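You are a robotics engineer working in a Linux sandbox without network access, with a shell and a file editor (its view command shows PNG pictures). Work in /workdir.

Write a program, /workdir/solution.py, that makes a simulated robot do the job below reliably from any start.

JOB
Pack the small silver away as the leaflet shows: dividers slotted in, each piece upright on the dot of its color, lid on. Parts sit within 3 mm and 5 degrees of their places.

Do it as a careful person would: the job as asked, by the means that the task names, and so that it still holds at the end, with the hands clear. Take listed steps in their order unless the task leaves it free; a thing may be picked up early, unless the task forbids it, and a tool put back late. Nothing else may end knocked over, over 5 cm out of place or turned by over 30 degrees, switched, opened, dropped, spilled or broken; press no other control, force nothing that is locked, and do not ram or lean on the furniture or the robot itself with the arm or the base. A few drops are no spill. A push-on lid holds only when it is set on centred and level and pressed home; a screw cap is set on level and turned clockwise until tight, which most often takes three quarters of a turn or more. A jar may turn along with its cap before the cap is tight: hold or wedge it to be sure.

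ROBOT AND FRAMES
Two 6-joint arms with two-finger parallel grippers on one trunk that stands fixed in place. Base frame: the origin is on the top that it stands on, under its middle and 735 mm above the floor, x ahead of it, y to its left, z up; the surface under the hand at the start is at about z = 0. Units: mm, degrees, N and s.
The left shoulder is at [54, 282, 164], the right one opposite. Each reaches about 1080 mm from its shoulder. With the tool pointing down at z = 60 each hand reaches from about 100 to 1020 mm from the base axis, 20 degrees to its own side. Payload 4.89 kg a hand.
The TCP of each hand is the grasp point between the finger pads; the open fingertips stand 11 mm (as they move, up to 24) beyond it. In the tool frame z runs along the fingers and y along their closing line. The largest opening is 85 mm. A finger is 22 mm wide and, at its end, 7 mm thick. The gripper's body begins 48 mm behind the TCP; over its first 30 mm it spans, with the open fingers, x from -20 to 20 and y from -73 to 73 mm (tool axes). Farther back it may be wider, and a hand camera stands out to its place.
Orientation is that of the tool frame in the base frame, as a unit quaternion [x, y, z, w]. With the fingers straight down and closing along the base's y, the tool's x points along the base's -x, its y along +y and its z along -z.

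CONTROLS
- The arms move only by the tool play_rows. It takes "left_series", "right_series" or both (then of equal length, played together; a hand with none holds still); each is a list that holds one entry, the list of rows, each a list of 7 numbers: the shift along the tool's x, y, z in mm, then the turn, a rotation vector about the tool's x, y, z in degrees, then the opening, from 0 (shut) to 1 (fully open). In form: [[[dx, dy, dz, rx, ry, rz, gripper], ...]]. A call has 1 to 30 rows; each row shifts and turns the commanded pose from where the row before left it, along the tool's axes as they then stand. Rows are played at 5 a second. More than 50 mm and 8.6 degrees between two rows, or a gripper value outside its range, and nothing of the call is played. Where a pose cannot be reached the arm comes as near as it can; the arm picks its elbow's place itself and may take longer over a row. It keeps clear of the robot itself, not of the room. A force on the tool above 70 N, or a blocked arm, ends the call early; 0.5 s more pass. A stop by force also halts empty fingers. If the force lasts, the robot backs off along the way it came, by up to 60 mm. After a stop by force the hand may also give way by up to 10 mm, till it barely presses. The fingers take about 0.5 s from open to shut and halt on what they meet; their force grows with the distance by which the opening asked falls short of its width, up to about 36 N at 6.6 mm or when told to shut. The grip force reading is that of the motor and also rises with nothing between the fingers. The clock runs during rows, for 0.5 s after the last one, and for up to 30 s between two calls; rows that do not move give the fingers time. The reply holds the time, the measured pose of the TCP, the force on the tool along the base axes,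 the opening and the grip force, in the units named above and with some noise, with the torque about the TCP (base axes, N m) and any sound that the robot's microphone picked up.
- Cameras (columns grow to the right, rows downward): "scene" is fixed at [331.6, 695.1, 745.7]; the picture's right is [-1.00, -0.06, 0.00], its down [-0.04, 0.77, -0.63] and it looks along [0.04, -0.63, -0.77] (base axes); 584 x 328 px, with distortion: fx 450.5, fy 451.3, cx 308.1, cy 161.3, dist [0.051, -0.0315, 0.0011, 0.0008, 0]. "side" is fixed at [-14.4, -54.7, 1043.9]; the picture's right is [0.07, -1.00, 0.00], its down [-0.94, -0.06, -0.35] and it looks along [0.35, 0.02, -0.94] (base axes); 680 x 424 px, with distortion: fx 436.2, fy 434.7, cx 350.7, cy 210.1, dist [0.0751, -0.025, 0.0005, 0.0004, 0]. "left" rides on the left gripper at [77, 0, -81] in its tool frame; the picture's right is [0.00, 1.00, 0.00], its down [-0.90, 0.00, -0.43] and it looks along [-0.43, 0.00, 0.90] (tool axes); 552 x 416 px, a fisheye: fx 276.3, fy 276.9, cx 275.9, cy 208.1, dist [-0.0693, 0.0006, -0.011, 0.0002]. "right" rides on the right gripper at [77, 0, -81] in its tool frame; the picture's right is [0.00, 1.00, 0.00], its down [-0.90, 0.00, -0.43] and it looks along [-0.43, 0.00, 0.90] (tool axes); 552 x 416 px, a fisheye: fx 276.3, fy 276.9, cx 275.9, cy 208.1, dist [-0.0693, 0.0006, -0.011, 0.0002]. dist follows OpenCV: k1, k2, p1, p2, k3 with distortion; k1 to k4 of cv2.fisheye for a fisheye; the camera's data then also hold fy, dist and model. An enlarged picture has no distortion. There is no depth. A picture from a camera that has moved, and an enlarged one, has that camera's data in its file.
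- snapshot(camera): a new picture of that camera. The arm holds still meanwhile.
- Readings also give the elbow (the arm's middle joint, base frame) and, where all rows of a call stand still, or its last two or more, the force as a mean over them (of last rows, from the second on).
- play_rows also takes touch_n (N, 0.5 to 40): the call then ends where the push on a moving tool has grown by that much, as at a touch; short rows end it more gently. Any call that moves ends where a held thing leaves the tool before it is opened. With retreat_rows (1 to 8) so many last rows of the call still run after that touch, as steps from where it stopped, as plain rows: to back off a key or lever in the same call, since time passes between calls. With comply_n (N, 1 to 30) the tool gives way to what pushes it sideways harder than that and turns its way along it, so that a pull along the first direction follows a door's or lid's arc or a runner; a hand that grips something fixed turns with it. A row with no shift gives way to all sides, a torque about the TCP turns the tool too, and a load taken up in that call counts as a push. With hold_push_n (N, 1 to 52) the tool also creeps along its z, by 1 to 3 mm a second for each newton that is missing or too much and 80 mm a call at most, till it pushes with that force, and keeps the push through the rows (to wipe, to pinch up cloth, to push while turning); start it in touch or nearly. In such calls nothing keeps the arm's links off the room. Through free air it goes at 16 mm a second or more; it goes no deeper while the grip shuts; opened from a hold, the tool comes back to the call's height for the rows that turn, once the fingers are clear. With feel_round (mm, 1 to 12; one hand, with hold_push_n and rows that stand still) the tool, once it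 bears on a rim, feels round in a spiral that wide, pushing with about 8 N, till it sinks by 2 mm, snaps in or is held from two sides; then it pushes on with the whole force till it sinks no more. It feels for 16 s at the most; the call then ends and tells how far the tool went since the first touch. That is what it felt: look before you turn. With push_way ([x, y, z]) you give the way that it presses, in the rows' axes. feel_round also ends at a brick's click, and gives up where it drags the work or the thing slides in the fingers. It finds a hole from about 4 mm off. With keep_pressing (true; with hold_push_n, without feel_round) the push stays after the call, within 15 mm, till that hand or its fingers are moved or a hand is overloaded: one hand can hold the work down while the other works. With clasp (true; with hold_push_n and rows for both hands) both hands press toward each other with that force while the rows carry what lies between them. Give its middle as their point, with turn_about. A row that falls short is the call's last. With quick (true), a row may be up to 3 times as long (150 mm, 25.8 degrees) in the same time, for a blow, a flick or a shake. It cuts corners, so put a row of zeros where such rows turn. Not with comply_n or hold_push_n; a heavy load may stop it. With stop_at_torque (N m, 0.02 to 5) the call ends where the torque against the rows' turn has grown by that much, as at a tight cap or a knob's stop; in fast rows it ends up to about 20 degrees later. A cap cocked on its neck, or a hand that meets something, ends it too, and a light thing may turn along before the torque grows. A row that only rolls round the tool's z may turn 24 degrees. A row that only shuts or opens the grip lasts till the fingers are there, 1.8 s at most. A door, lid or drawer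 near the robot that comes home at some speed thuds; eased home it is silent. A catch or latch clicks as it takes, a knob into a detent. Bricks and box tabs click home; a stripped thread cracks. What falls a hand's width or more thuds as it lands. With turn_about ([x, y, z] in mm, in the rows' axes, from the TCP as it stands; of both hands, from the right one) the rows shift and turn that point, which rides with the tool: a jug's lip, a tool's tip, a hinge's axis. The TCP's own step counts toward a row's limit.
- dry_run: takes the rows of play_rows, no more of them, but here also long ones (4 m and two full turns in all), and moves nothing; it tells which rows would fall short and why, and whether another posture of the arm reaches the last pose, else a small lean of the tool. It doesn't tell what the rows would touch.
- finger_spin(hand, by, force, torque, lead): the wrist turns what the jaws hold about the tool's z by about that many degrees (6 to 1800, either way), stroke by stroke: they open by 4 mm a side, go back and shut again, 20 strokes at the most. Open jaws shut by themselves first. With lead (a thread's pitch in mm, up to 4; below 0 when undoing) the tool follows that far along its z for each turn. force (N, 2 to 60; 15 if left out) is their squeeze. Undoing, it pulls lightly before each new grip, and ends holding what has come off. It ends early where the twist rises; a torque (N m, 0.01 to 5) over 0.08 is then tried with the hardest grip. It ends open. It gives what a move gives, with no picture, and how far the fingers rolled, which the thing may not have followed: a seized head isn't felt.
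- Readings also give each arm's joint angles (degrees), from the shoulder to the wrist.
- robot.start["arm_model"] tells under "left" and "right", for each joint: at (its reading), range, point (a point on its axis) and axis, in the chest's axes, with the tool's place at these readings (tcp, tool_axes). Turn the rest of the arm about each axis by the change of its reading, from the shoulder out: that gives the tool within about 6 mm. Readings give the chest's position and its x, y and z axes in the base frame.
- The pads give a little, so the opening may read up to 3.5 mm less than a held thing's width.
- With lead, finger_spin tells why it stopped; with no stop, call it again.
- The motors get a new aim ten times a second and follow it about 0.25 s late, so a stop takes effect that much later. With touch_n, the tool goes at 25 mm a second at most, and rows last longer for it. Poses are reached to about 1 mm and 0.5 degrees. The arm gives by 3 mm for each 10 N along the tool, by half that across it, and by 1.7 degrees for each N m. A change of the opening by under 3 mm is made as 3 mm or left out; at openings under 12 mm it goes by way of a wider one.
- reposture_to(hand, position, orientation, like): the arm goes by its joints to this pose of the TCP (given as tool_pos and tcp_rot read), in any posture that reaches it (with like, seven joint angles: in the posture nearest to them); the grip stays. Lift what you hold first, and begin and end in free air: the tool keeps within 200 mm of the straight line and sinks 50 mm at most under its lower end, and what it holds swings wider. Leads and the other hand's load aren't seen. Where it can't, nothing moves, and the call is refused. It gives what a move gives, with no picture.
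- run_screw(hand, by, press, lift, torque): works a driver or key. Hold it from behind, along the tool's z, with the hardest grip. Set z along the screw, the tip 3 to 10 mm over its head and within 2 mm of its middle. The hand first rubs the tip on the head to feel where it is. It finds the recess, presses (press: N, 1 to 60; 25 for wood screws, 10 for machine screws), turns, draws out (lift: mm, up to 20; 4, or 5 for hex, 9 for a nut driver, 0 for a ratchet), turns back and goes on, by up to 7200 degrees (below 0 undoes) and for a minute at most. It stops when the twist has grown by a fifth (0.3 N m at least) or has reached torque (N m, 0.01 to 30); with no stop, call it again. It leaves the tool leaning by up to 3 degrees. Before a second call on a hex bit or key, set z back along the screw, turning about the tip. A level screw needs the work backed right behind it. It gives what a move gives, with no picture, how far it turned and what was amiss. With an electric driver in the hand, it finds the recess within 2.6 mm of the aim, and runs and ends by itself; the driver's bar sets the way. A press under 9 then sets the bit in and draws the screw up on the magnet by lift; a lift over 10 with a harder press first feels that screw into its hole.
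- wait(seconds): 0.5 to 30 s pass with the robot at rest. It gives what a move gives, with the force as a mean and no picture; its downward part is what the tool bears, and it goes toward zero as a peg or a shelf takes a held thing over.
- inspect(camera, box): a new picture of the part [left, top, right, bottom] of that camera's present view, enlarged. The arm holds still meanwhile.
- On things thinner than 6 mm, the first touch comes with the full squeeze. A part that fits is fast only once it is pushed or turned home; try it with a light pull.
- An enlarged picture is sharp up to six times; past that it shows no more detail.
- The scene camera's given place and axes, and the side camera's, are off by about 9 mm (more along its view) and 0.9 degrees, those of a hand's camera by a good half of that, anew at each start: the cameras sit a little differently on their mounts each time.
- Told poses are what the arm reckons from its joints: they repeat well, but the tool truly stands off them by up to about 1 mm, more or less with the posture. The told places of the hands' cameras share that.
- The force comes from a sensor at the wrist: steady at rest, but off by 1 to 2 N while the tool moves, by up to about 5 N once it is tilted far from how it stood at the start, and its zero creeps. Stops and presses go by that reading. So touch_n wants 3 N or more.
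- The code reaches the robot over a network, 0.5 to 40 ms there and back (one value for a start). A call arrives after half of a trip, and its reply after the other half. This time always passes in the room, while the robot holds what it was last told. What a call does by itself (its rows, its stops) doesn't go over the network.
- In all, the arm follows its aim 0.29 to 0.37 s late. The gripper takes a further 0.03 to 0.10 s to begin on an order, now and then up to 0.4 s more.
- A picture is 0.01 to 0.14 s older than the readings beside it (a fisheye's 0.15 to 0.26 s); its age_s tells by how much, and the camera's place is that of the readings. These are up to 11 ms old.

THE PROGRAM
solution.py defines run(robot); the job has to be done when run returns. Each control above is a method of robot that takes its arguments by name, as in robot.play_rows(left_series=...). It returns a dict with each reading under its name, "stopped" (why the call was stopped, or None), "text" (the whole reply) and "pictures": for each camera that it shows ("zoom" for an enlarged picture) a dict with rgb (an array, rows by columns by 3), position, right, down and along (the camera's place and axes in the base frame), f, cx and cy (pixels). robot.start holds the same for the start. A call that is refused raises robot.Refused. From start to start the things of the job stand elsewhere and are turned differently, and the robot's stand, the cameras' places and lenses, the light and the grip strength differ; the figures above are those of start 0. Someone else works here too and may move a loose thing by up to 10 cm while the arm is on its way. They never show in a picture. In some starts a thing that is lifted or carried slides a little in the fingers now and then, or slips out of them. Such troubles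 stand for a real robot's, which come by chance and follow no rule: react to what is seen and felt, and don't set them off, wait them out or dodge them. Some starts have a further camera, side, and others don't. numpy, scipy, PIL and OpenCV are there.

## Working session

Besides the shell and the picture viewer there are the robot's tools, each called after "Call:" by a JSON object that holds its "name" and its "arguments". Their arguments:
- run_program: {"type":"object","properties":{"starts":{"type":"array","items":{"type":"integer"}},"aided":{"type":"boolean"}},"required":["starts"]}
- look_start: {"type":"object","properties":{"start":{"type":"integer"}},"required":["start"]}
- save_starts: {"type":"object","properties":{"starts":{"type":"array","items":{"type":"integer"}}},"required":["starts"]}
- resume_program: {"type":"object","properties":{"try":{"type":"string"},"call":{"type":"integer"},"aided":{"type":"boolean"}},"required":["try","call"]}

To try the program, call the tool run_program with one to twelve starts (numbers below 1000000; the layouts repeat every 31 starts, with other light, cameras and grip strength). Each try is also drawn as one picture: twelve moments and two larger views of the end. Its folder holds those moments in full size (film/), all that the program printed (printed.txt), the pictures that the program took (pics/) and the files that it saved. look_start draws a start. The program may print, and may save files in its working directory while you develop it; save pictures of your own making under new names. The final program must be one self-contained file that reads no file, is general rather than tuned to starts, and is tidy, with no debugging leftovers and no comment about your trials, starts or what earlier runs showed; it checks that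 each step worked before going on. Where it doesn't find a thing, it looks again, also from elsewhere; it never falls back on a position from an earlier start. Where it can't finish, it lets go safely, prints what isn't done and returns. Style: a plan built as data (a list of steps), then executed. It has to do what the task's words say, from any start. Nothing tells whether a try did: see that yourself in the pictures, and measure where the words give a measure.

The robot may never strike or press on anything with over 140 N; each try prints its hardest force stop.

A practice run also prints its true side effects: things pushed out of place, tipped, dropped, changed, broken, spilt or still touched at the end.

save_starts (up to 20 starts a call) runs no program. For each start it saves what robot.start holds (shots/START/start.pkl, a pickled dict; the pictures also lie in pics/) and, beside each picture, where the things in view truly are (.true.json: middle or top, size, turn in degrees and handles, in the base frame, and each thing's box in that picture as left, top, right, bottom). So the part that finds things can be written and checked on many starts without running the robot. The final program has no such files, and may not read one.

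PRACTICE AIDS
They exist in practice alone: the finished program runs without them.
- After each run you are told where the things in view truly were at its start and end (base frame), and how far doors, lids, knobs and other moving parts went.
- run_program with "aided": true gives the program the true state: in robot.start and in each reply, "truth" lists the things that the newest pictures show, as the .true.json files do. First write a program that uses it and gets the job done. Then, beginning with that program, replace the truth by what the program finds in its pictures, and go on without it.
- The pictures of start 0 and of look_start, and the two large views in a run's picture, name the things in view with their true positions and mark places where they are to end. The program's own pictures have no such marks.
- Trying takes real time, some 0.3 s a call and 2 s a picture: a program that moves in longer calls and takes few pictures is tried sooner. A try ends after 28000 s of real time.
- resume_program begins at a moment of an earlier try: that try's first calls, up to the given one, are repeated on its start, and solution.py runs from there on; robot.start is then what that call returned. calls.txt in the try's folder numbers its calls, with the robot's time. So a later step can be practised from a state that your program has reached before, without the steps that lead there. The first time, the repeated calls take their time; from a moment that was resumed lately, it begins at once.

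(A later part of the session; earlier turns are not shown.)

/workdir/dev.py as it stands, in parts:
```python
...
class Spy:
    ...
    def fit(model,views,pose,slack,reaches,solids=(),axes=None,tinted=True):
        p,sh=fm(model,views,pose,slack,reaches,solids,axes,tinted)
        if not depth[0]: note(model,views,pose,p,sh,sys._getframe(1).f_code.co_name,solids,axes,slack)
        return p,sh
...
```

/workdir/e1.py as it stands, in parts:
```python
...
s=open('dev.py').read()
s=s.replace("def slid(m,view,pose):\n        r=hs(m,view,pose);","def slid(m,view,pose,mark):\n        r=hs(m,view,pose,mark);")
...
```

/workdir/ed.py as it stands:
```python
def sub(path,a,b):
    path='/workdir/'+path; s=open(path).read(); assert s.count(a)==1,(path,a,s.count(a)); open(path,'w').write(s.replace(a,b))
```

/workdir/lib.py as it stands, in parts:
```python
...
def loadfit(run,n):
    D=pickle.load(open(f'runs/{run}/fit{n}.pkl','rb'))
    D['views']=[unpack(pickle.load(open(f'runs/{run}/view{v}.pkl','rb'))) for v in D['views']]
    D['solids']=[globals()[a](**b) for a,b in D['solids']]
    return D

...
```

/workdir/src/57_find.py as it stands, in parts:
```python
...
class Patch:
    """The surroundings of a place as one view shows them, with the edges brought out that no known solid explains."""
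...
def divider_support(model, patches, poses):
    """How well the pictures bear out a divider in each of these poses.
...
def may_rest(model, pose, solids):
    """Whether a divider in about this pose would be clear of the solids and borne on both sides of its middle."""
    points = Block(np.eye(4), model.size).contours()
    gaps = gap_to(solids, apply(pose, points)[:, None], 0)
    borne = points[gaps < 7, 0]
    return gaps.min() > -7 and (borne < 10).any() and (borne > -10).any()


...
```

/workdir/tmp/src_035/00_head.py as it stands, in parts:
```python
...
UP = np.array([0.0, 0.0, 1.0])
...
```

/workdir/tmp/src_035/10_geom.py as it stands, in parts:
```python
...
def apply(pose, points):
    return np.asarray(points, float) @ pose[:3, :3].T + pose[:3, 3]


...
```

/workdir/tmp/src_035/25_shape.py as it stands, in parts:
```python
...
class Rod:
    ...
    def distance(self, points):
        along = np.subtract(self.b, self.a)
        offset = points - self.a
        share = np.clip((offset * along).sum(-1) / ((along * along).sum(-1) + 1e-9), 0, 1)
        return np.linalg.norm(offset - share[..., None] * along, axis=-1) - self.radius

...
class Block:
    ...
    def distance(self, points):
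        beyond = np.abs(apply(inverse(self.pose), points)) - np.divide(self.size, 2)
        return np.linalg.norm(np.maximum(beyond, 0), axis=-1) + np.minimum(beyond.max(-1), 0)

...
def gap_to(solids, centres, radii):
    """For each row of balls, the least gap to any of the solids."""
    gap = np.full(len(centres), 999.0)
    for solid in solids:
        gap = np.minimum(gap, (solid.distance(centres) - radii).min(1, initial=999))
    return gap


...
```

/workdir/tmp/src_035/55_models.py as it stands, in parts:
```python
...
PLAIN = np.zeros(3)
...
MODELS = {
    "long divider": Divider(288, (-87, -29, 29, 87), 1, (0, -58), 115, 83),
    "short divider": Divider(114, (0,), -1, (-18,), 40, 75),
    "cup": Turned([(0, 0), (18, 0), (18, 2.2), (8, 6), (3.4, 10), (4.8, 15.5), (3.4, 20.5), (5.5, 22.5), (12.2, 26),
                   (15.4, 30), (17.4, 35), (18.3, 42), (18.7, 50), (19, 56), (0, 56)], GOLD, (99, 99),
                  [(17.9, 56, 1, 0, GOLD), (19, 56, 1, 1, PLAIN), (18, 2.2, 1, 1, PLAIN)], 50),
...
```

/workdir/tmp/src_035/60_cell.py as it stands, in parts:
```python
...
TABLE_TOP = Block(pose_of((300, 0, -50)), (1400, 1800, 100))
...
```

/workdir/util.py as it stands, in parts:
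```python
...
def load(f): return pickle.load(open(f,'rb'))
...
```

```bash
cd /workdir && python3 - <<'E'
from ed import sub
f='src/57_find.py'
sub(f,'''    gaps = gap_to(solids, apply(pose, points)[:, None], 0)
    borne = points[gaps < 7, 0]
''','''    gaps, lifted = (gap_to(solids, apply(pose, points)[:, None] + rise * UP, 0) for rise in (0, 7))
    borne = points[(gaps < 7) & (lifted > gaps + 2.5), 0]
''')
E
cat > t44.py <<'E'
from lib import *
import sys,re,time
rng=np.random.default_rng(0)
for f in sys.argv[1:]:
    run=f.split('/')[1]; st=sorted(glob.glob(f'runs/{run}/state*.pkl'),key=lambda s:int(re.findall(r'\d+',s)[-1]))
    if not st: continue
    mat=Block(**pickle.load(open(st[-1],'rb'))['mat'])
    for l in open(f):
        g=re.match(r'\s+fit(\d+) c\d+ slab (\w+ divider) sh=([\d.]+).* t=([\d.]+).*err=\[(.*)\] tt=(\d+)',l)
        if not g or float(g[3])<0.5: continue
        if float(g[3])>0.85 and int(g[6])<5 and rng.random()>0.06: continue
        try: D=loadfit(run,g[1])
        except Exception as e: continue
        m=MODELS[g[2]]; p=D['out']; solids=[s for s in D['solids']+[mat,TABLE_TOP] if s.distance(p[:3,3])<m.radius+80]
        P=[Patch(v,p[:3,3],PLAIN,solids,1.0,int(m.size[0]/2+40)) for v in D['views']]
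        err=np.linalg.norm([float(x) for x in g[5].split()])
        print('FALSE' if err>4 else 'true ',run,g[1],g[2][:5],'sh',g[3],'t',g[4],g[6],'err %.0f'%err,'score %.2f'%divider_support(m,P,p[None])[0],may_rest(m,p,solids),len(P),flush=True)
E
python3 t44.py runs/02[5-9]*/log.txt > tmp/pp.txt & python3 t44.py runs/035*/log.txt > tmp/cc.txt; wait; cat tmp/pp.txt tmp/cc.txt | sort -k1,1 -k13,13n | awk '{print}' | head -150
```

```text
FALSE 035_start141 118 short sh 0.53 t 79.4 0 err 23 score -0.06 True 2
FALSE 035_start141 47 short sh 0.65 t 108.3 0 err 22 score -0.04 False 4
FALSE 035_start141 48 short sh 0.62 t 117.2 0 err 10 score -0.04 True 2
FALSE 035_start141 106 short sh 0.57 t 101.9 0 err 22 score -0.02 True 2
FALSE 035_start141 52 short sh 0.75 t 109.4 0 err 15 score -0.02 True 2
FALSE 035_start141 56 short sh 0.62 t 110.8 0 err 15 score -0.02 True 2
FALSE 035_start141 107 short sh 0.53 t 102.2 0 err 22 score -0.00 True 4
FALSE 035_start141 114 short sh 0.50 t 64.9 0 err 24 score 0.00 True 2
FALSE 035_start141 116 short sh 0.60 t 71.3 0 err 20 score 0.00 False 2
FALSE 035_start141 97 short sh 0.53 t 84.7 0 err 46 score -0.00 True 2
FALSE 035_start141 98 short sh 0.50 t 59.5 0 err 50 score 0.00 True 4
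FALSE 026_start123 102 short sh 0.54 t 115.2 0 err 49 score 0.01 True 2
FALSE 026_start123 101 short sh 0.59 t 59.1 0 err 50 score 0.03 True 2
FALSE 035_start140 28 short sh 0.66 t 48.0 1 err 266 score 0.05 False 2
FALSE 035_start141 144 short sh 0.76 t 23.8 0 err 270 score 0.19 False 2
FALSE 025_start123 23 long  sh 0.53 t 144.6 180 err 9 score 0.37 True 2
FALSE 025_start122 70 short sh 0.75 t 7.7 0 err 17 score 0.43 False 2
FALSE 025_start123 24 long  sh 0.65 t 179.6 180 err 7 score 0.63 True 4
true  026_start122 49 short sh 0.86 t 114.2 119 err 4 score -0.10 True 2
true  026_start124 34 short sh 0.89 t 88.2 109 err 1 score -0.05 True 2
true  026_start122 50 short sh 0.99 t 59.8 119 err 1 score -0.01 True 2
true  026_start123 38 short sh 1.00 t 59.8 120 err 1 score -0.01 True 2
true  025_start120 46 short sh 0.98 t 118.9 121 err 1 score -0.00 True 2
true  025_start120 53 short sh 0.99 t 121.0 121 err 1 score 0.00 True 2
true  026_start121 44 short sh 0.93 t 55.2 125 err 1 score 0.00 True 2
true  026_start121 45 short sh 0.90 t 55.7 125 err 1 score -0.00 True 2
true  026_start121 50 short sh 0.93 t 55.5 125 err 0 score -0.00 True 2
true  026_start123 53 short sh 0.81 t 61.0 119 err 1 score 0.00 True 2
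true  026_start124 41 short sh 0.96 t 108.6 109 err 1 score -0.00 True 2
true  026_start122 26 long  sh 0.79 t 86.4 90 err 1 score 0.40 True 2
true  025_start120 63 short sh 1.00 t 0.0 0 err 0 score 0.41 True 2
true  025_start120 9 short sh 0.80 t 12.3 0 err 3 score 0.46 True 2
true  029_start131 19 long  sh 0.84 t 0.0 0 err 1 score 0.46 True 2
true  027_start123 89 short sh 0.72 t 92.7 88 err 1 score 0.47 True 2
true  025_start120 54 short sh 0.92 t 9.6 10 err 1 score 0.49 True 2
true  026_start123 80 short sh 0.83 t 85.0 90 err 1 score 0.50 True 2
true  027_start123 21 long  sh 0.83 t 93.1 90 err 1 score 0.50 True 2
true  027_start123 90 short sh 0.76 t 92.9 88 err 1 score 0.50 True 2
true  025_start120 17 long  sh 0.89 t 104.5 106 err 1 score 0.51 True 2
true  026_start121 25 long  sh 0.85 t 2.6 3 err 1 score 0.51 True 2
true  026_start124 54 short sh 0.74 t 95.4 90 err 1 score 0.51 True 2
true  027_start125 14 long  sh 0.83 t 0.3 0 err 1 score 0.51 True 2
true  027_start125 51 short sh 0.75 t 90.0 90 err 1 score 0.51 True 2
true  027_start126 86 short sh 0.99 t 120.2 120 err 1 score 0.51 True 2
true  028_start127 55 short sh 0.97 t 0.0 0 err 1 score 0.51 True 2
true  029_start131 15 long  sh 0.76 t 0.0 0 err 1 score 0.51 True 2
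true  029_start132 17 long  sh 0.80 t 0.0 0 err 1 score 0.51 True 2
true  025_start120 16 long  sh 0.90 t 109.5 106 err 0 score 0.52 True 2
true  026_start122 58 short sh 0.81 t 85.6 90 err 2 score 0.52 True 2
true  026_start123 29 short sh 0.95 t 0.0 0 err 1 score 0.52 True 2
true  026_start123 45 short sh 0.99 t 119.9 120 err 0 score 0.52 True 2
true  026_start123 46 short sh 0.81 t 84.5 90 err 1 score 0.52 True 2
true  026_start123 68 short sh 0.84 t 84.7 90 err 1 score 0.52 True 2
true  035_start138 120 short sh 0.91 t 0.0 0 err 1 score 0.52 True 2
true  035_start141 7 long  sh 0.75 t 0.0 0 err 1 score 0.52 True 2
true  025_start120 55 short sh 0.90 t 9.5 10 err 1 score 0.53 True 2
true  026_start121 24 long  sh 0.85 t 2.6 3 err 2 score 0.53 True 2
true  026_start122 79 short sh 0.82 t 85.5 90 err 2 score 0.53 True 2
true  026_start122 88 short sh 0.83 t 84.4 90 err 1 score 0.53 True 2
true  026_start122 92 short sh 0.81 t 85.4 90 err 2 score 0.53 True 2
true  026_start123 71 short sh 0.83 t 84.6 90 err 1 score 0.53 True 2
true  027_start123 26 long  sh 0.83 t 92.7 90 err 1 score 0.53 True 2
true  035_start138 27 short sh 0.94 t 0.0 0 err 0 score 0.53 True 2
true  035_start138 28 short sh 0.95 t 0.0 0 err 0 score 0.53 True 2
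true  025_start120 13 long  sh 0.86 t 0.0 0 err 1 score 0.54 True 2
true  025_start123 19 long  sh 0.82 t 58.2 122 err 1 score 0.54 True 2
true  025_start123 20 long  sh 0.99 t 121.9 122 err 1 score 0.54 True 2
true  026_start121 63 short sh 0.82 t 84.9 90 err 1 score 0.54 True 2
true  026_start121 72 short sh 0.84 t 85.1 90 err 1 score 0.54 True 2
true  026_start122 51 short sh 0.76 t 85.0 90 err 1 score 0.54 True 2
true  026_start122 57 short sh 0.95 t 119.2 119 err 1 score 0.54 True 2
true  027_start123 74 short sh 1.00 t 121.4 121 err 1 score 0.54 True 2
true  027_start123 99 short sh 0.94 t 6.8 7 err 1 score 0.54 True 2
true  027_start126 78 short sh 0.99 t 119.7 119 err 1 score 0.54 True 2
true  028_start128 27 short sh 0.95 t 0.0 0 err 0 score 0.54 True 2
true  035_start138 118 short sh 0.93 t 0.0 0 err 0 score 0.54 True 2
true  035_start138 205 short sh 0.94 t 0.0 0 err 0 score 0.54 True 2
true  025_start120 60 short sh 0.99 t 120.9 121 err 1 score 0.55 True 2
true  025_start120 66 short sh 0.99 t 119.4 119 err 1 score 0.55 True 2
true  025_start120 67 short sh 0.99 t 119.4 119 err 1 score 0.55 True 2
true  025_start122 35 long  sh 0.88 t 112.1 112 err 2 score 0.55 True 2
true  025_start122 76 short sh 1.00 t 118.9 119 err 1 score 0.55 True 2
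true  026_start121 62 short sh 0.98 t 125.1 125 err 1 score 0.55 True 2
true  026_start122 39 short sh 0.80 t 60.7 119 err 1 score 0.55 True 2
true  026_start122 86 short sh 0.79 t 59.8 120 err 1 score 0.55 True 2
true  026_start123 39 short sh 1.00 t 119.0 119 err 1 score 0.55 True 2
true  026_start123 78 short sh 0.97 t 119.3 119 err 1 score 0.55 True 2
true  027_start123 100 short sh 0.91 t 6.7 7 err 1 score 0.55 True 2
true  027_start123 64 short sh 0.89 t 6.7 7 err 1 score 0.55 True 2
true  027_start123 65 short sh 0.89 t 6.7 7 err 1 score 0.55 True 2
true  027_start123 80 short sh 1.00 t 121.3 121 err 1 score 0.55 True 2
true  027_start125 45 short sh 0.86 t 11.9 12 err 1 score 0.55 True 2
true  027_start126 79 short sh 0.81 t 90.0 90 err 1 score 0.55 True 2
true  027_start126 88 short sh 0.82 t 90.0 90 err 1 score 0.55 True 2
true  028_start127 46 short sh 0.96 t 119.9 120 err 1 score 0.55 True 2
true  028_start127 47 short sh 0.95 t 119.8 120 err 1 score 0.55 True 2
true  025_start122 60 short sh 0.83 t 61.2 119 err 1 score 0.56 True 2
true  026_start121 34 short sh 0.82 t 54.7 126 err 1 score 0.56 True 2
true  026_start122 87 short sh 0.95 t 120.2 120 err 1 score 0.56 True 2
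true  026_start123 28 short sh 0.82 t 59.8 120 err 1 score 0.56 True 2
true  026_start123 79 short sh 0.96 t 119.3 119 err 1 score 0.56 True 2
true  026_start124 63 short sh 0.81 t 85.0 90 err 1 score 0.56 True 2
true  026_start124 71 short sh 0.91 t 112.0 112 err 1 score 0.56 True 2
true  026_start124 72 short sh 0.78 t 84.8 90 err 1 score 0.56 True 2
true  027_start123 22 long  sh 0.79 t 93.5 90 err 1 score 0.56 True 2
true  027_start126 73 short sh 0.87 t 9.6 10 err 1 score 0.56 True 2
true  027_start126 87 short sh 0.97 t 120.2 120 err 1 score 0.56 True 2
true  028_start127 12 long  sh 0.78 t 0.0 0 err 0 score 0.56 True 2
true  028_start127 21 long  sh 0.80 t 0.0 0 err 0 score 0.56 True 2
true  035_start140 39 short sh 0.95 t 0.0 0 err 1 score 0.56 True 2
true  025_start121 13 long  sh 0.78 t 0.0 0 err 1 score 0.57 True 2
true  025_start122 22 long  sh 0.99 t 119.2 119 err 1 score 0.57 True 2
true  025_start122 51 short sh 0.96 t 0.0 0 err 1 score 0.57 True 2
true  026_start121 71 short sh 0.99 t 118.5 119 err 1 score 0.57 True 2
true  026_start124 24 short sh 0.77 t 108.9 109 err 1 score 0.57 True 2
true  026_start124 62 short sh 0.92 t 117.0 117 err 0 score 0.57 True 2
true  026_start124 70 short sh 0.93 t 111.9 112 err 1 score 0.57 True 2
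true  027_start123 46 short sh 0.91 t 7.6 8 err 1 score 0.57 True 2
true  027_start123 47 short sh 0.97 t 7.5 8 err 0 score 0.57 True 2
true  027_start123 81 short sh 0.82 t 90.0 90 err 1 score 0.57 True 2
true  027_start125 50 short sh 0.99 t 118.6 119 err 1 score 0.57 True 2
true  027_start126 38 short sh 0.85 t 0.5 0 err 2 score 0.57 True 2
true  027_start126 62 short sh 0.89 t 9.5 9 err 1 score 0.57 True 2
true  027_start126 72 short sh 1.00 t 119.6 120 err 1 score 0.57 True 2
true  028_start127 22 long  sh 0.81 t 0.0 0 err 0 score 0.57 True 2
true  028_start127 7 long  sh 0.82 t 0.0 0 err 0 score 0.57 True 2
true  025_start120 37 short sh 0.83 t 59.1 121 err 1 score 0.58 True 2
true  025_start122 23 long  sh 0.93 t 119.0 119 err 1 score 0.58 True 2
true  025_start122 28 long  sh 0.81 t 89.9 90 err 1 score 0.58 True 2
true  025_start122 32 long  sh 0.72 t 84.9 90 err 1 score 0.58 True 2
true  025_start122 36 long  sh 0.85 t 112.3 112 err 3 score 0.58 True 2
true  025_start122 39 long  sh 0.97 t 113.4 114 err 2 score 0.58 True 2
true  025_start122 40 long  sh 0.94 t 113.6 114 err 2 score 0.58 True 2
true  026_start121 61 short sh 0.97 t 118.7 119 err 1 score 0.58 True 2
true  026_start123 67 short sh 0.96 t 118.9 119 err 1 score 0.58 True 2
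true  026_start124 53 short sh 0.99 t 110.3 109 err 1 score 0.58 True 2
true  027_start125 34 short sh 0.87 t 11.1 11 err 1 score 0.58 True 2
true  027_start125 44 short sh 0.81 t 60.8 119 err 1 score 0.58 True 2
true  028_start127 17 long  sh 0.82 t 0.0 0 err 1 score 0.58 True 2
true  028_start127 48 short sh 0.81 t 90.0 90 err 1 score 0.58 True 2
true  035_start139 15 long  sh 0.85 t 0.0 0 err 1 score 0.58 True 2
true  026_start124 52 short sh 0.76 t 69.6 111 err 1 score 0.59 True 2
true  035_start139 7 short sh 0.81 t 0.0 0 err 1 score 0.59 True 2
true  025_start122 29 long  sh 0.81 t 89.4 90 err 1 score 0.60 True 2
true  026_start122 27 long  sh 0.75 t 90.6 90 err 2 score 0.60 True 2
true  026_start123 19 long  sh 0.85 t 2.5 3 err 1 score 0.60 True 2
true  027_start123 85 short sh 0.82 t 90.0 90 err 1 score 0.60 True 2
true  025_start121 24 long  sh 0.80 t 0.0 0 err 1 score 0.61 True 2
true  025_start123 11 long  sh 0.81 t 0.0 0 err 0 score 0.61 True 2
true  026_start123 18 long  sh 0.84 t 2.5 3 err 1 score 0.61 True 2
```

```bash
cd /workdir && ls && wc -l src/*.py && cat mk.sh && cat src/57_find.py
```

```text
base.py
data
dev.py
dev_common.py
drop.py
drop2.py
drop3.py
dv.py
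e1.py
e10.py
e2.py
e3.py
e4.py
e5.py
e6.py
e7.py
e8.py
e9.py
ed.py
lib.py
lidmove.py
log.txt
mk.sh
mo.py
mont.py
pics
ps.py
rep.sh
rs.py
runs
seg.sh
shots
sim.py
solution.py
src
start0
t1.py
t10.py
t11.py
t12.py
t13.py
t14.py
t15.py
t16.py
t17.py
t18.py
t19.py
t2.py
t20.py
t21.py
t22.py
t23.py
t24.py
t25.py
t26.py
t27.py
t28.py
t29.py
t3.py
t30.py
t31.py
t32.py
t33.py
t34.py
t35.py
t36.py
t37.py
t38.py
t39.py
t4.py
t40.py
t41.py
t42.py
t43.py
t44.py
t5.py
t6.py
t7.py
t8.py
t9.py
tmp
unused.py
util.py
vf.py
vf2.py
    29 src/00_head.py
    97 src/10_geom.py
    61 src/20_arm.py
   149 src/25_shape.py
   217 src/30_cam.py
   190 src/40_rig.py
    96 src/50_box.py
   311 src/55_models.py
   273 src/57_find.py
   425 src/60_cell.py
   564 src/70_hands.py
   159 src/80_job.py
  2571 total
#!/bin/bash
cat src/*.py dev_common.py dev.py "$@" > solution.py
# ---------------------------------------------------------------- finding things on the table

class Patch:
    """The surroundings of a place as one view shows them, with the edges brought out that no known solid explains."""

    def __init__(self, view, centre, tint, solids, step=0.7, reach=130):
        self.eye, self.range, self.ray = view.eye, np.linalg.norm(centre - view.eye), unit(centre - view.eye)
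        self.axes, self.step, self.reach = tipping(self.ray)[:, :2], step, reach
        ticks = np.arange(-reach, reach + 1) * step
        pixels = view.pixels(centre + np.dstack(np.meshgrid(ticks, ticks)) @ self.axes.T)
        rgb = sample(cv2.GaussianBlur(view.rgb, (0, 0), max(0.4, 0.35 * view.scale(centre))), pixels)
        shown = (sample(view.open_view, pixels) > 0.99).astype(np.float32)
        for points in (solid.contours() for solid in solids):
            points = points[np.abs(self.cells(points)).max(1) < self.reach]
            columns, rows = np.round(self.cells(points[clear_sight(self.eye, points, solids)]) + self.reach).T
            shown[rows.astype(int), columns.astype(int)] = 0
        self.shown = cv2.erode(shown, np.ones((5, 5)))
        xx, xy, yy = edge_moments(rgb)
        self.grain = self.blurred(np.dstack([xx - yy, 2 * xy]) / (xx + yy + 0.003)[..., None])
        self.slope = self.blurred(-4 * np.dstack(gradient(paint(rgb, tint))))

    def blurred(self, image):
        return cv2.GaussianBlur(image * self.shown[..., None], (0, 0), 0.9 / self.step).reshape(-1, 2)

    def cells(self, points):
        offsets = points - self.eye
        return (offsets @ self.axes) * self.range / (offsets @ self.ray)[..., None] / self.step

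    def index(self, cells):
        return (np.round(cells) @ (1, 2 * self.reach + 1)).astype(int)

    def support(self, pose, edges, shifts):
        """How well the picture bears out these edges of a thing, for each shift of its pose."""
        points = apply(pose, edges.points)
        cells = self.cells(points)
        normals = unit(self.cells(points + edges.along @ pose[:3, :3].T) - cells)[:, ::-1] * (1, -1)
        normals *= np.sign(((self.cells(points + edges.out @ pose[:3, :3].T) - cells) * normals).sum(1))[:, None]
        moves = self.cells(pose[:3, 3] + shifts) - self.cells(pose[:3, 3])
        where, tinted = self.index(cells + self.reach) + self.index(moves)[:, None], edges.tint.any(1)
        return (np.tensordot(self.grain.take(where, 0, mode="clip"), doubled(normals), 2)
                + np.tensordot(self.slope.take(where[:, tinted], 0, mode="clip"), normals[tinted], 2)
                - 0.12 * self.shown.take(where, mode="clip") @ (1 + 3 * tinted)) / 100

    def line_support(self, a, b, count):
        """How well the picture bears out straight edges from the points a to the points b, tried at so many places."""
        a, b = self.cells(a), self.cells(b)
        where = self.index(np.clip(np.linspace(a, b, count), -self.reach, self.reach) + self.reach)
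        return (-(self.grain[where] * doubled(unit(b - a))).sum(-1) - 0.12 * self.shown.take(where)).sum(0)

    def lines(self, length):
        """The clearest straight edges of this length, each as the rays through its two ends."""
        def rate(turned, yaw):
            return cv2.blur(-turned @ doubled(heading(yaw)), (int(length / self.step), 1))

        best, turn = best_turns(self.grain.reshape(*self.shown.shape, 2), np.arange(0, 180, 120 / length), rate)
        halves = [(np.array([column, row]) - self.reach, length / 2 * heading(turn[row, column])[:2])
                  for row, column in peaks(best, 0.2, length / 5)[:16]]
        return [self.range * self.ray + (self.step * middle + [-half, half]) @ self.axes.T for middle, half in halves]


def doubled(ways):
    """Directions in a picture at twice their angle, so that opposite ones are the same."""
    return np.stack([ways[..., 0] ** 2 - ways[..., 1] ** 2, 2 * ways[..., 0] * ways[..., 1]], -1)


def best_turns(image, yaws, rate):
    """Rates the image turned by each of the angles; gives for each cell the best rating and its angle."""
    size = image.shape[1::-1]
    side, best, turn = int(np.hypot(*size)), -np.inf, 0
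    for yaw in yaws:
        warp = cv2.getRotationMatrix2D((size[0] / 2, size[1] / 2), float(yaw), 1)
        warp[:, 2] += (side - np.array(size)) / 2
        score = rate(cv2.warpAffine(image, warp, (side, side), borderMode=cv2.BORDER_REPLICATE), yaw)
        score = cv2.warpAffine(score, warp, size, flags=cv2.WARP_INVERSE_MAP | cv2.INTER_LINEAR)
        best, turn = np.maximum(best, score), np.where(score > best, yaw, turn)
    return best, turn


def gradient(image):
    return [cv2.Sobel(image, cv2.CV_32F, *order, scale=1 / 8) for order in ((1, 0), (0, 1))]


def edge_moments(rgb):
    dx, dy = gradient(np.log(rgb + 15))
    return (dx * dx).sum(2), (dx * dy).sum(2), (dy * dy).sum(2)


@functools.lru_cache(maxsize=None)
def usual_edges(model, slant, distance):
    return model.edges(distance * rot_y(slant) @ UP)


def attitudes(*tilts):
    return [rot_z(yaw) @ rot_y(tilt) for tilt, step in tilts for yaw in range(0, 360, step)]


RESTING = attitudes((0, 360), (17, 45), (90, 10))
TUMBLED = RESTING + attitudes((32, 20), (48, 15), (62, 15), (76, 15), (105, 15), (125, 20), (150, 30), (180, 360))
CLEAR_SCORE = 0.33


def spread(levels):
    """These heights and the ones between them, at which a thing may be wedged."""
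    return np.linspace(min(levels), max(levels), 1 + round(np.ptp(levels) / 7.5))


def search_pose(model, views, near, levels, solids, turns=RESTING, reach=24):
    """Tries a piece in these attitudes round a place, on supports of these heights, clear of the solids.

    Gives the best score and its pose."""
    middle = np.array([*near[:2], np.mean(levels) + 25])
    solids = [solid for solid in solids if solid.distance(middle) < reach + 85]
    patches = [Patch(view, middle, model.tint, solids) for view in views]
    ticks = np.arange(-reach, reach + 1, 2.0)
    shifts = np.array([(x, y, 0) for x in ticks for y in ticks if np.hypot(x, y) <= reach])
    best = (-np.inf, None)
    for axes, level in itertools.product(turns, levels):
        pose, scores = pose_of((*near[:2], level + model.lowest(axes)), axes), 0
        for patch in patches:
            eye = apply(inverse(pose), patch.eye)
            edges = usual_edges(model, 4 * round(angle_between(eye, UP) / 4), 40 * round(patch.range / 40))
            facing = nudged(pose, (0, 0, 0, 0, 0, np.degrees(np.arctan2(eye[1], eye[0]))))
            scores = scores + patch.support(facing, edges, shifts) / len(patches)
        if scores.max() > best[0]:
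            scores -= gap_to(solids, apply(pose, model.core) + shifts[:, None], 0) < 2
            best = max(best, (scores.max(), shifted(pose, shifts[scores.argmax()])), key=lambda entry: entry[0])
    return best


def divider_support(model, patches, poses):
    """How well the pictures bear out a divider in each of these poses.

    Long edges that fall together in a picture count once, and none should run on past the ends."""
    corners = balls_at(poses, np.array(list(itertools.product((-0.5, 0.5), repeat=3))) * model.size)
    a, b, along, total = corners[:, :4], corners[:, 4:], poses[:, None, :3, 0], 0
    for patch in patches:
        aside = (patch.cells(a) * unit(patch.cells(b) - patch.cells(a))[:, :1, ::-1] * (1, -1)).sum(2) * patch.step
        crowd = np.exp(-((aside[:, None] - aside[..., None]) / 2.5) ** 2).sum(2)
        run_on = sum(np.maximum(patch.line_support(end + 5 * way, end + 25 * way, 6), 0)
                     for end, way in ((a, -along), (b, along)))
        total += ((patch.line_support(a, b, 20) - run_on) / crowd).sum(1)
        total += patch.line_support(corners[:, ::2], corners[:, 1::2], 8).sum(1) / 2
    return total / 50 / len(patches)


def may_rest(model, pose, solids):
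    """Whether a divider in about this pose would be clear of the solids and borne on both sides of its middle."""
    points = Block(np.eye(4), model.size).contours()
    gaps, lifted = (gap_to(solids, apply(pose, points)[:, None] + rise * UP, 0) for rise in (0, 7))
    borne = points[(gaps < 7) & (lifted > gaps + 2.5), 0]
    return gaps.min() > -7 and (borne < 10).any() and (borne > -10).any()


def search_divider(model, views, near, solids, reach):
    """Looks for a divider in any attitude round a place, starting from the straight edges that the views agree on.

    Gives (score, pose) for each find, the best first."""
    length, heights, found = model.size[0], np.arange(0, 112, 2.0), []
    patches = [Patch(view, near, PLAIN, solids, 1.0, int(length / 2 + reach)) for view in views]
    rolls = np.array([pose_of(axes=rot_x(roll)) @ pose_of((0, y, -model.height / 2))
                      for roll in range(0, 360, 5) for y in model.size[1] * np.array([-0.5, 0.5])])
    slides = np.array([pose_of((x, 0, 0)) for x in np.arange(-length / 4, length / 4, 1.5)])
    for eye, rays in [(patch.eye, rays) for patch in patches for rays in patch.lines(0.7 * length)]:
        a, b = np.broadcast_arrays(*[eye + ray * ((z - eye[2]) / ray[2])[..., None]
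                                     for ray, z in zip(rays, np.ix_(heights, heights))])
        agreement = np.mean([patch.line_support(a, b, 24) for patch in patches], 0) / 24
        for top in map(tuple, peaks(agreement * (np.abs(unit(b - a)[..., 2]) < 0.75), 0.15, 5)[:3]):
            along = unit(b[top] - a[top])
            across = unit(np.cross(UP, along))
            pose = pose_of((a[top] + b[top]) / 2, np.c_[along, across, np.cross(along, across)])
            for changes in (rolls, slides):
                scores = divider_support(model, patches, pose @ changes)
                pose = pose @ changes[scores.argmax()]
            found.append((scores.max(), max(pose, pose @ pose_of(axes=rot_x(180)), key=lambda pose: pose[2, 2])))
    distinct = []
    for score, pose in sorted(found, key=lambda entry: -entry[0]):
        if score > 0.2 and all(apart(pose, other)[0] > 20 for _, other in distinct) and may_rest(model, pose, solids):
            distinct.append((score, pose))
    return distinct


def blend(views, z, feature):
    """A feature of the pictures laid out on the table at this height, and where it is known; steep views count most."""
    total, weights, places = 0, 0, TABLE.places(z)
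    for view in views:
        pixels = view.pixels(places)
        weight = (sample(view.open_view, pixels) > 0.99) * unit(view.eye - places)[..., 2] ** 8
        total, weights = total + weight * sample(feature(view), pixels), weights + weight
    return (total / (weights + 1e-6)).astype(np.float32), weights > 0.03


def busyness(view):
    """High where edges of several directions meet."""
    xx, xy, yy = edge_moments(cv2.GaussianBlur(view.rgb, (0, 0), 1.0))
    weight = cv2.erode(view.open_view, np.ones((5, 5))) / (xx + yy + 0.006)
    xx, xy, yy = (cv2.GaussianBlur(v * weight, (0, 0), 7) for v in (xx, xy, yy))
    return xx + yy - np.hypot(xx - yy, 2 * xy)


def peaks(score, least, spacing):
    """Rows and columns of the local maxima, the highest first."""
    tops = np.argwhere((score > least) & (score == ndimage.maximum_filter(score, int(2 * spacing / TABLE.step))))
    return tops[np.argsort(-score[tuple(tops.T)])]


def best_views(views, place, count):
    """The steepest views that show a place."""
    showing = [view for view in views if view.sees(ball_points(place, 25)).mean() > 0.75]
    return sorted(showing, key=lambda view: unit(place - view.eye)[2])[:count]


def hunches(kind, views, rise):
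    """Places this far above the mat where a piece may be: by its paint or, where that may not show, by its edges."""
    z = {"cup": 58, "pepper pot": 26, "salt cellar": 42}[kind]
    painted, known = blend(views, z + rise, lambda view: paint(view.rgb, MODELS[kind].tint))
    tops = list(peaks(cv2.GaussianBlur(painted * known, (0, 0), 8 / TABLE.step), 0.05, 22))
    if kind == "cup" or rise > 0:
        tops += list(peaks(np.multiply(*blend(views, 24 + rise, busyness)), 0.17, 22))
    return [TABLE.place(column, row, 30 + rise) for row, column in tops]


def either_side(image, offset, axis):
    return np.maximum(np.roll(image, offset, axis), np.roll(image, -offset, axis))


def spot_oblongs(level, known, z, size, yaws, contrast):
    """The rectangles of this size that stand out from a chart on all sides, as (score, pose), the clearest first."""
    def rate(turned, _):
        flanks = either_side(cv2.blur(turned, (5, 3)), width // 2 + 3, 0)
        ridge = np.clip((cv2.blur(turned, (5, width)) - flanks) / contrast, 0, 1)
        weakest = cv2.erode(cv2.blur(ridge, (7, 1)), np.ones((1, length - 8)))
        return (cv2.blur(ridge, (length, 1)) + weakest - either_side(ridge, length // 2 + 4, 1)) / 2

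    length, width = (2 * int(side / TABLE.step / 2) + 1 for side in size)
    best, turn = best_turns(np.where(known, level, level[known].mean()).astype(np.float32), yaws, rate)
    return [(best[row, column], pose_of(TABLE.place(column, row, z), rot_z(turn[row, column])))
            for row, column in peaks(best * known, 0.25, 20)]


def lightness(view):
    return np.log(view.rgb[..., :2].mean(2) + 15)


def spot_mat(views):
    """The green mat as a block."""
    green = np.multiply(*blend(views, MAT_Z, lambda view: tinge(view.rgb, GREEN))) > 0.17
    green = ndimage.binary_opening(green, iterations=3)
    labels, count = ndimage.label(green)
    wide = np.isin(labels, [k + 1 for k in range(count) if (labels == k + 1).sum() * TABLE.step ** 2 > 4000])
    if not wide.any():
        raise Trouble("the mat is not in sight")
    middle, size, yaw = cv2.minAreaRect(TABLE.places(0)[wide][:, :2].astype(np.float32))
    return Block(pose_of((*middle, 0), rot_z(yaw)), (size[0] + 6, size[1] + 6, 2 * MAT_Z))


def spot_leaflet(views, box):
    """The leaflet that leans on its stand behind the box, as solids."""
    def whiteness(view):
        return np.clip((view.rgb.min(2) / (view.rgb.max(2) + 5) - 0.6) / 0.1, 0, 1)

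    beyond = TABLE.places(0) - box[:3, 3]
    white = np.multiply(*blend(views, 15, whiteness)) * (beyond[..., 0] > 100) * (np.abs(beyond[..., 1]) < 400)
    depth, width = int(30 / TABLE.step), int(420 / TABLE.step)
    sheet = cv2.blur(white, (depth, width))
    score = sheet - np.roll(sheet, depth, 1) - 0.3 * either_side(cv2.blur(white, (depth, 9)), width // 2 + 5, 0)
    row, column = np.unravel_index(score.argmax(), score.shape)
    if score[row, column] < 0.15:
        raise Trouble("the leaflet is not in sight")
    foot = pose_of(TABLE.place(column, row, 0) - (17, 0, 0))
    return [Block(foot @ pose_of(axes=rot_y(26)) @ pose_of((25, 0, 140)), (50, 430, 330)),
            Block(foot @ pose_of((140, 0, 75)), (150, 430, 150))]
```

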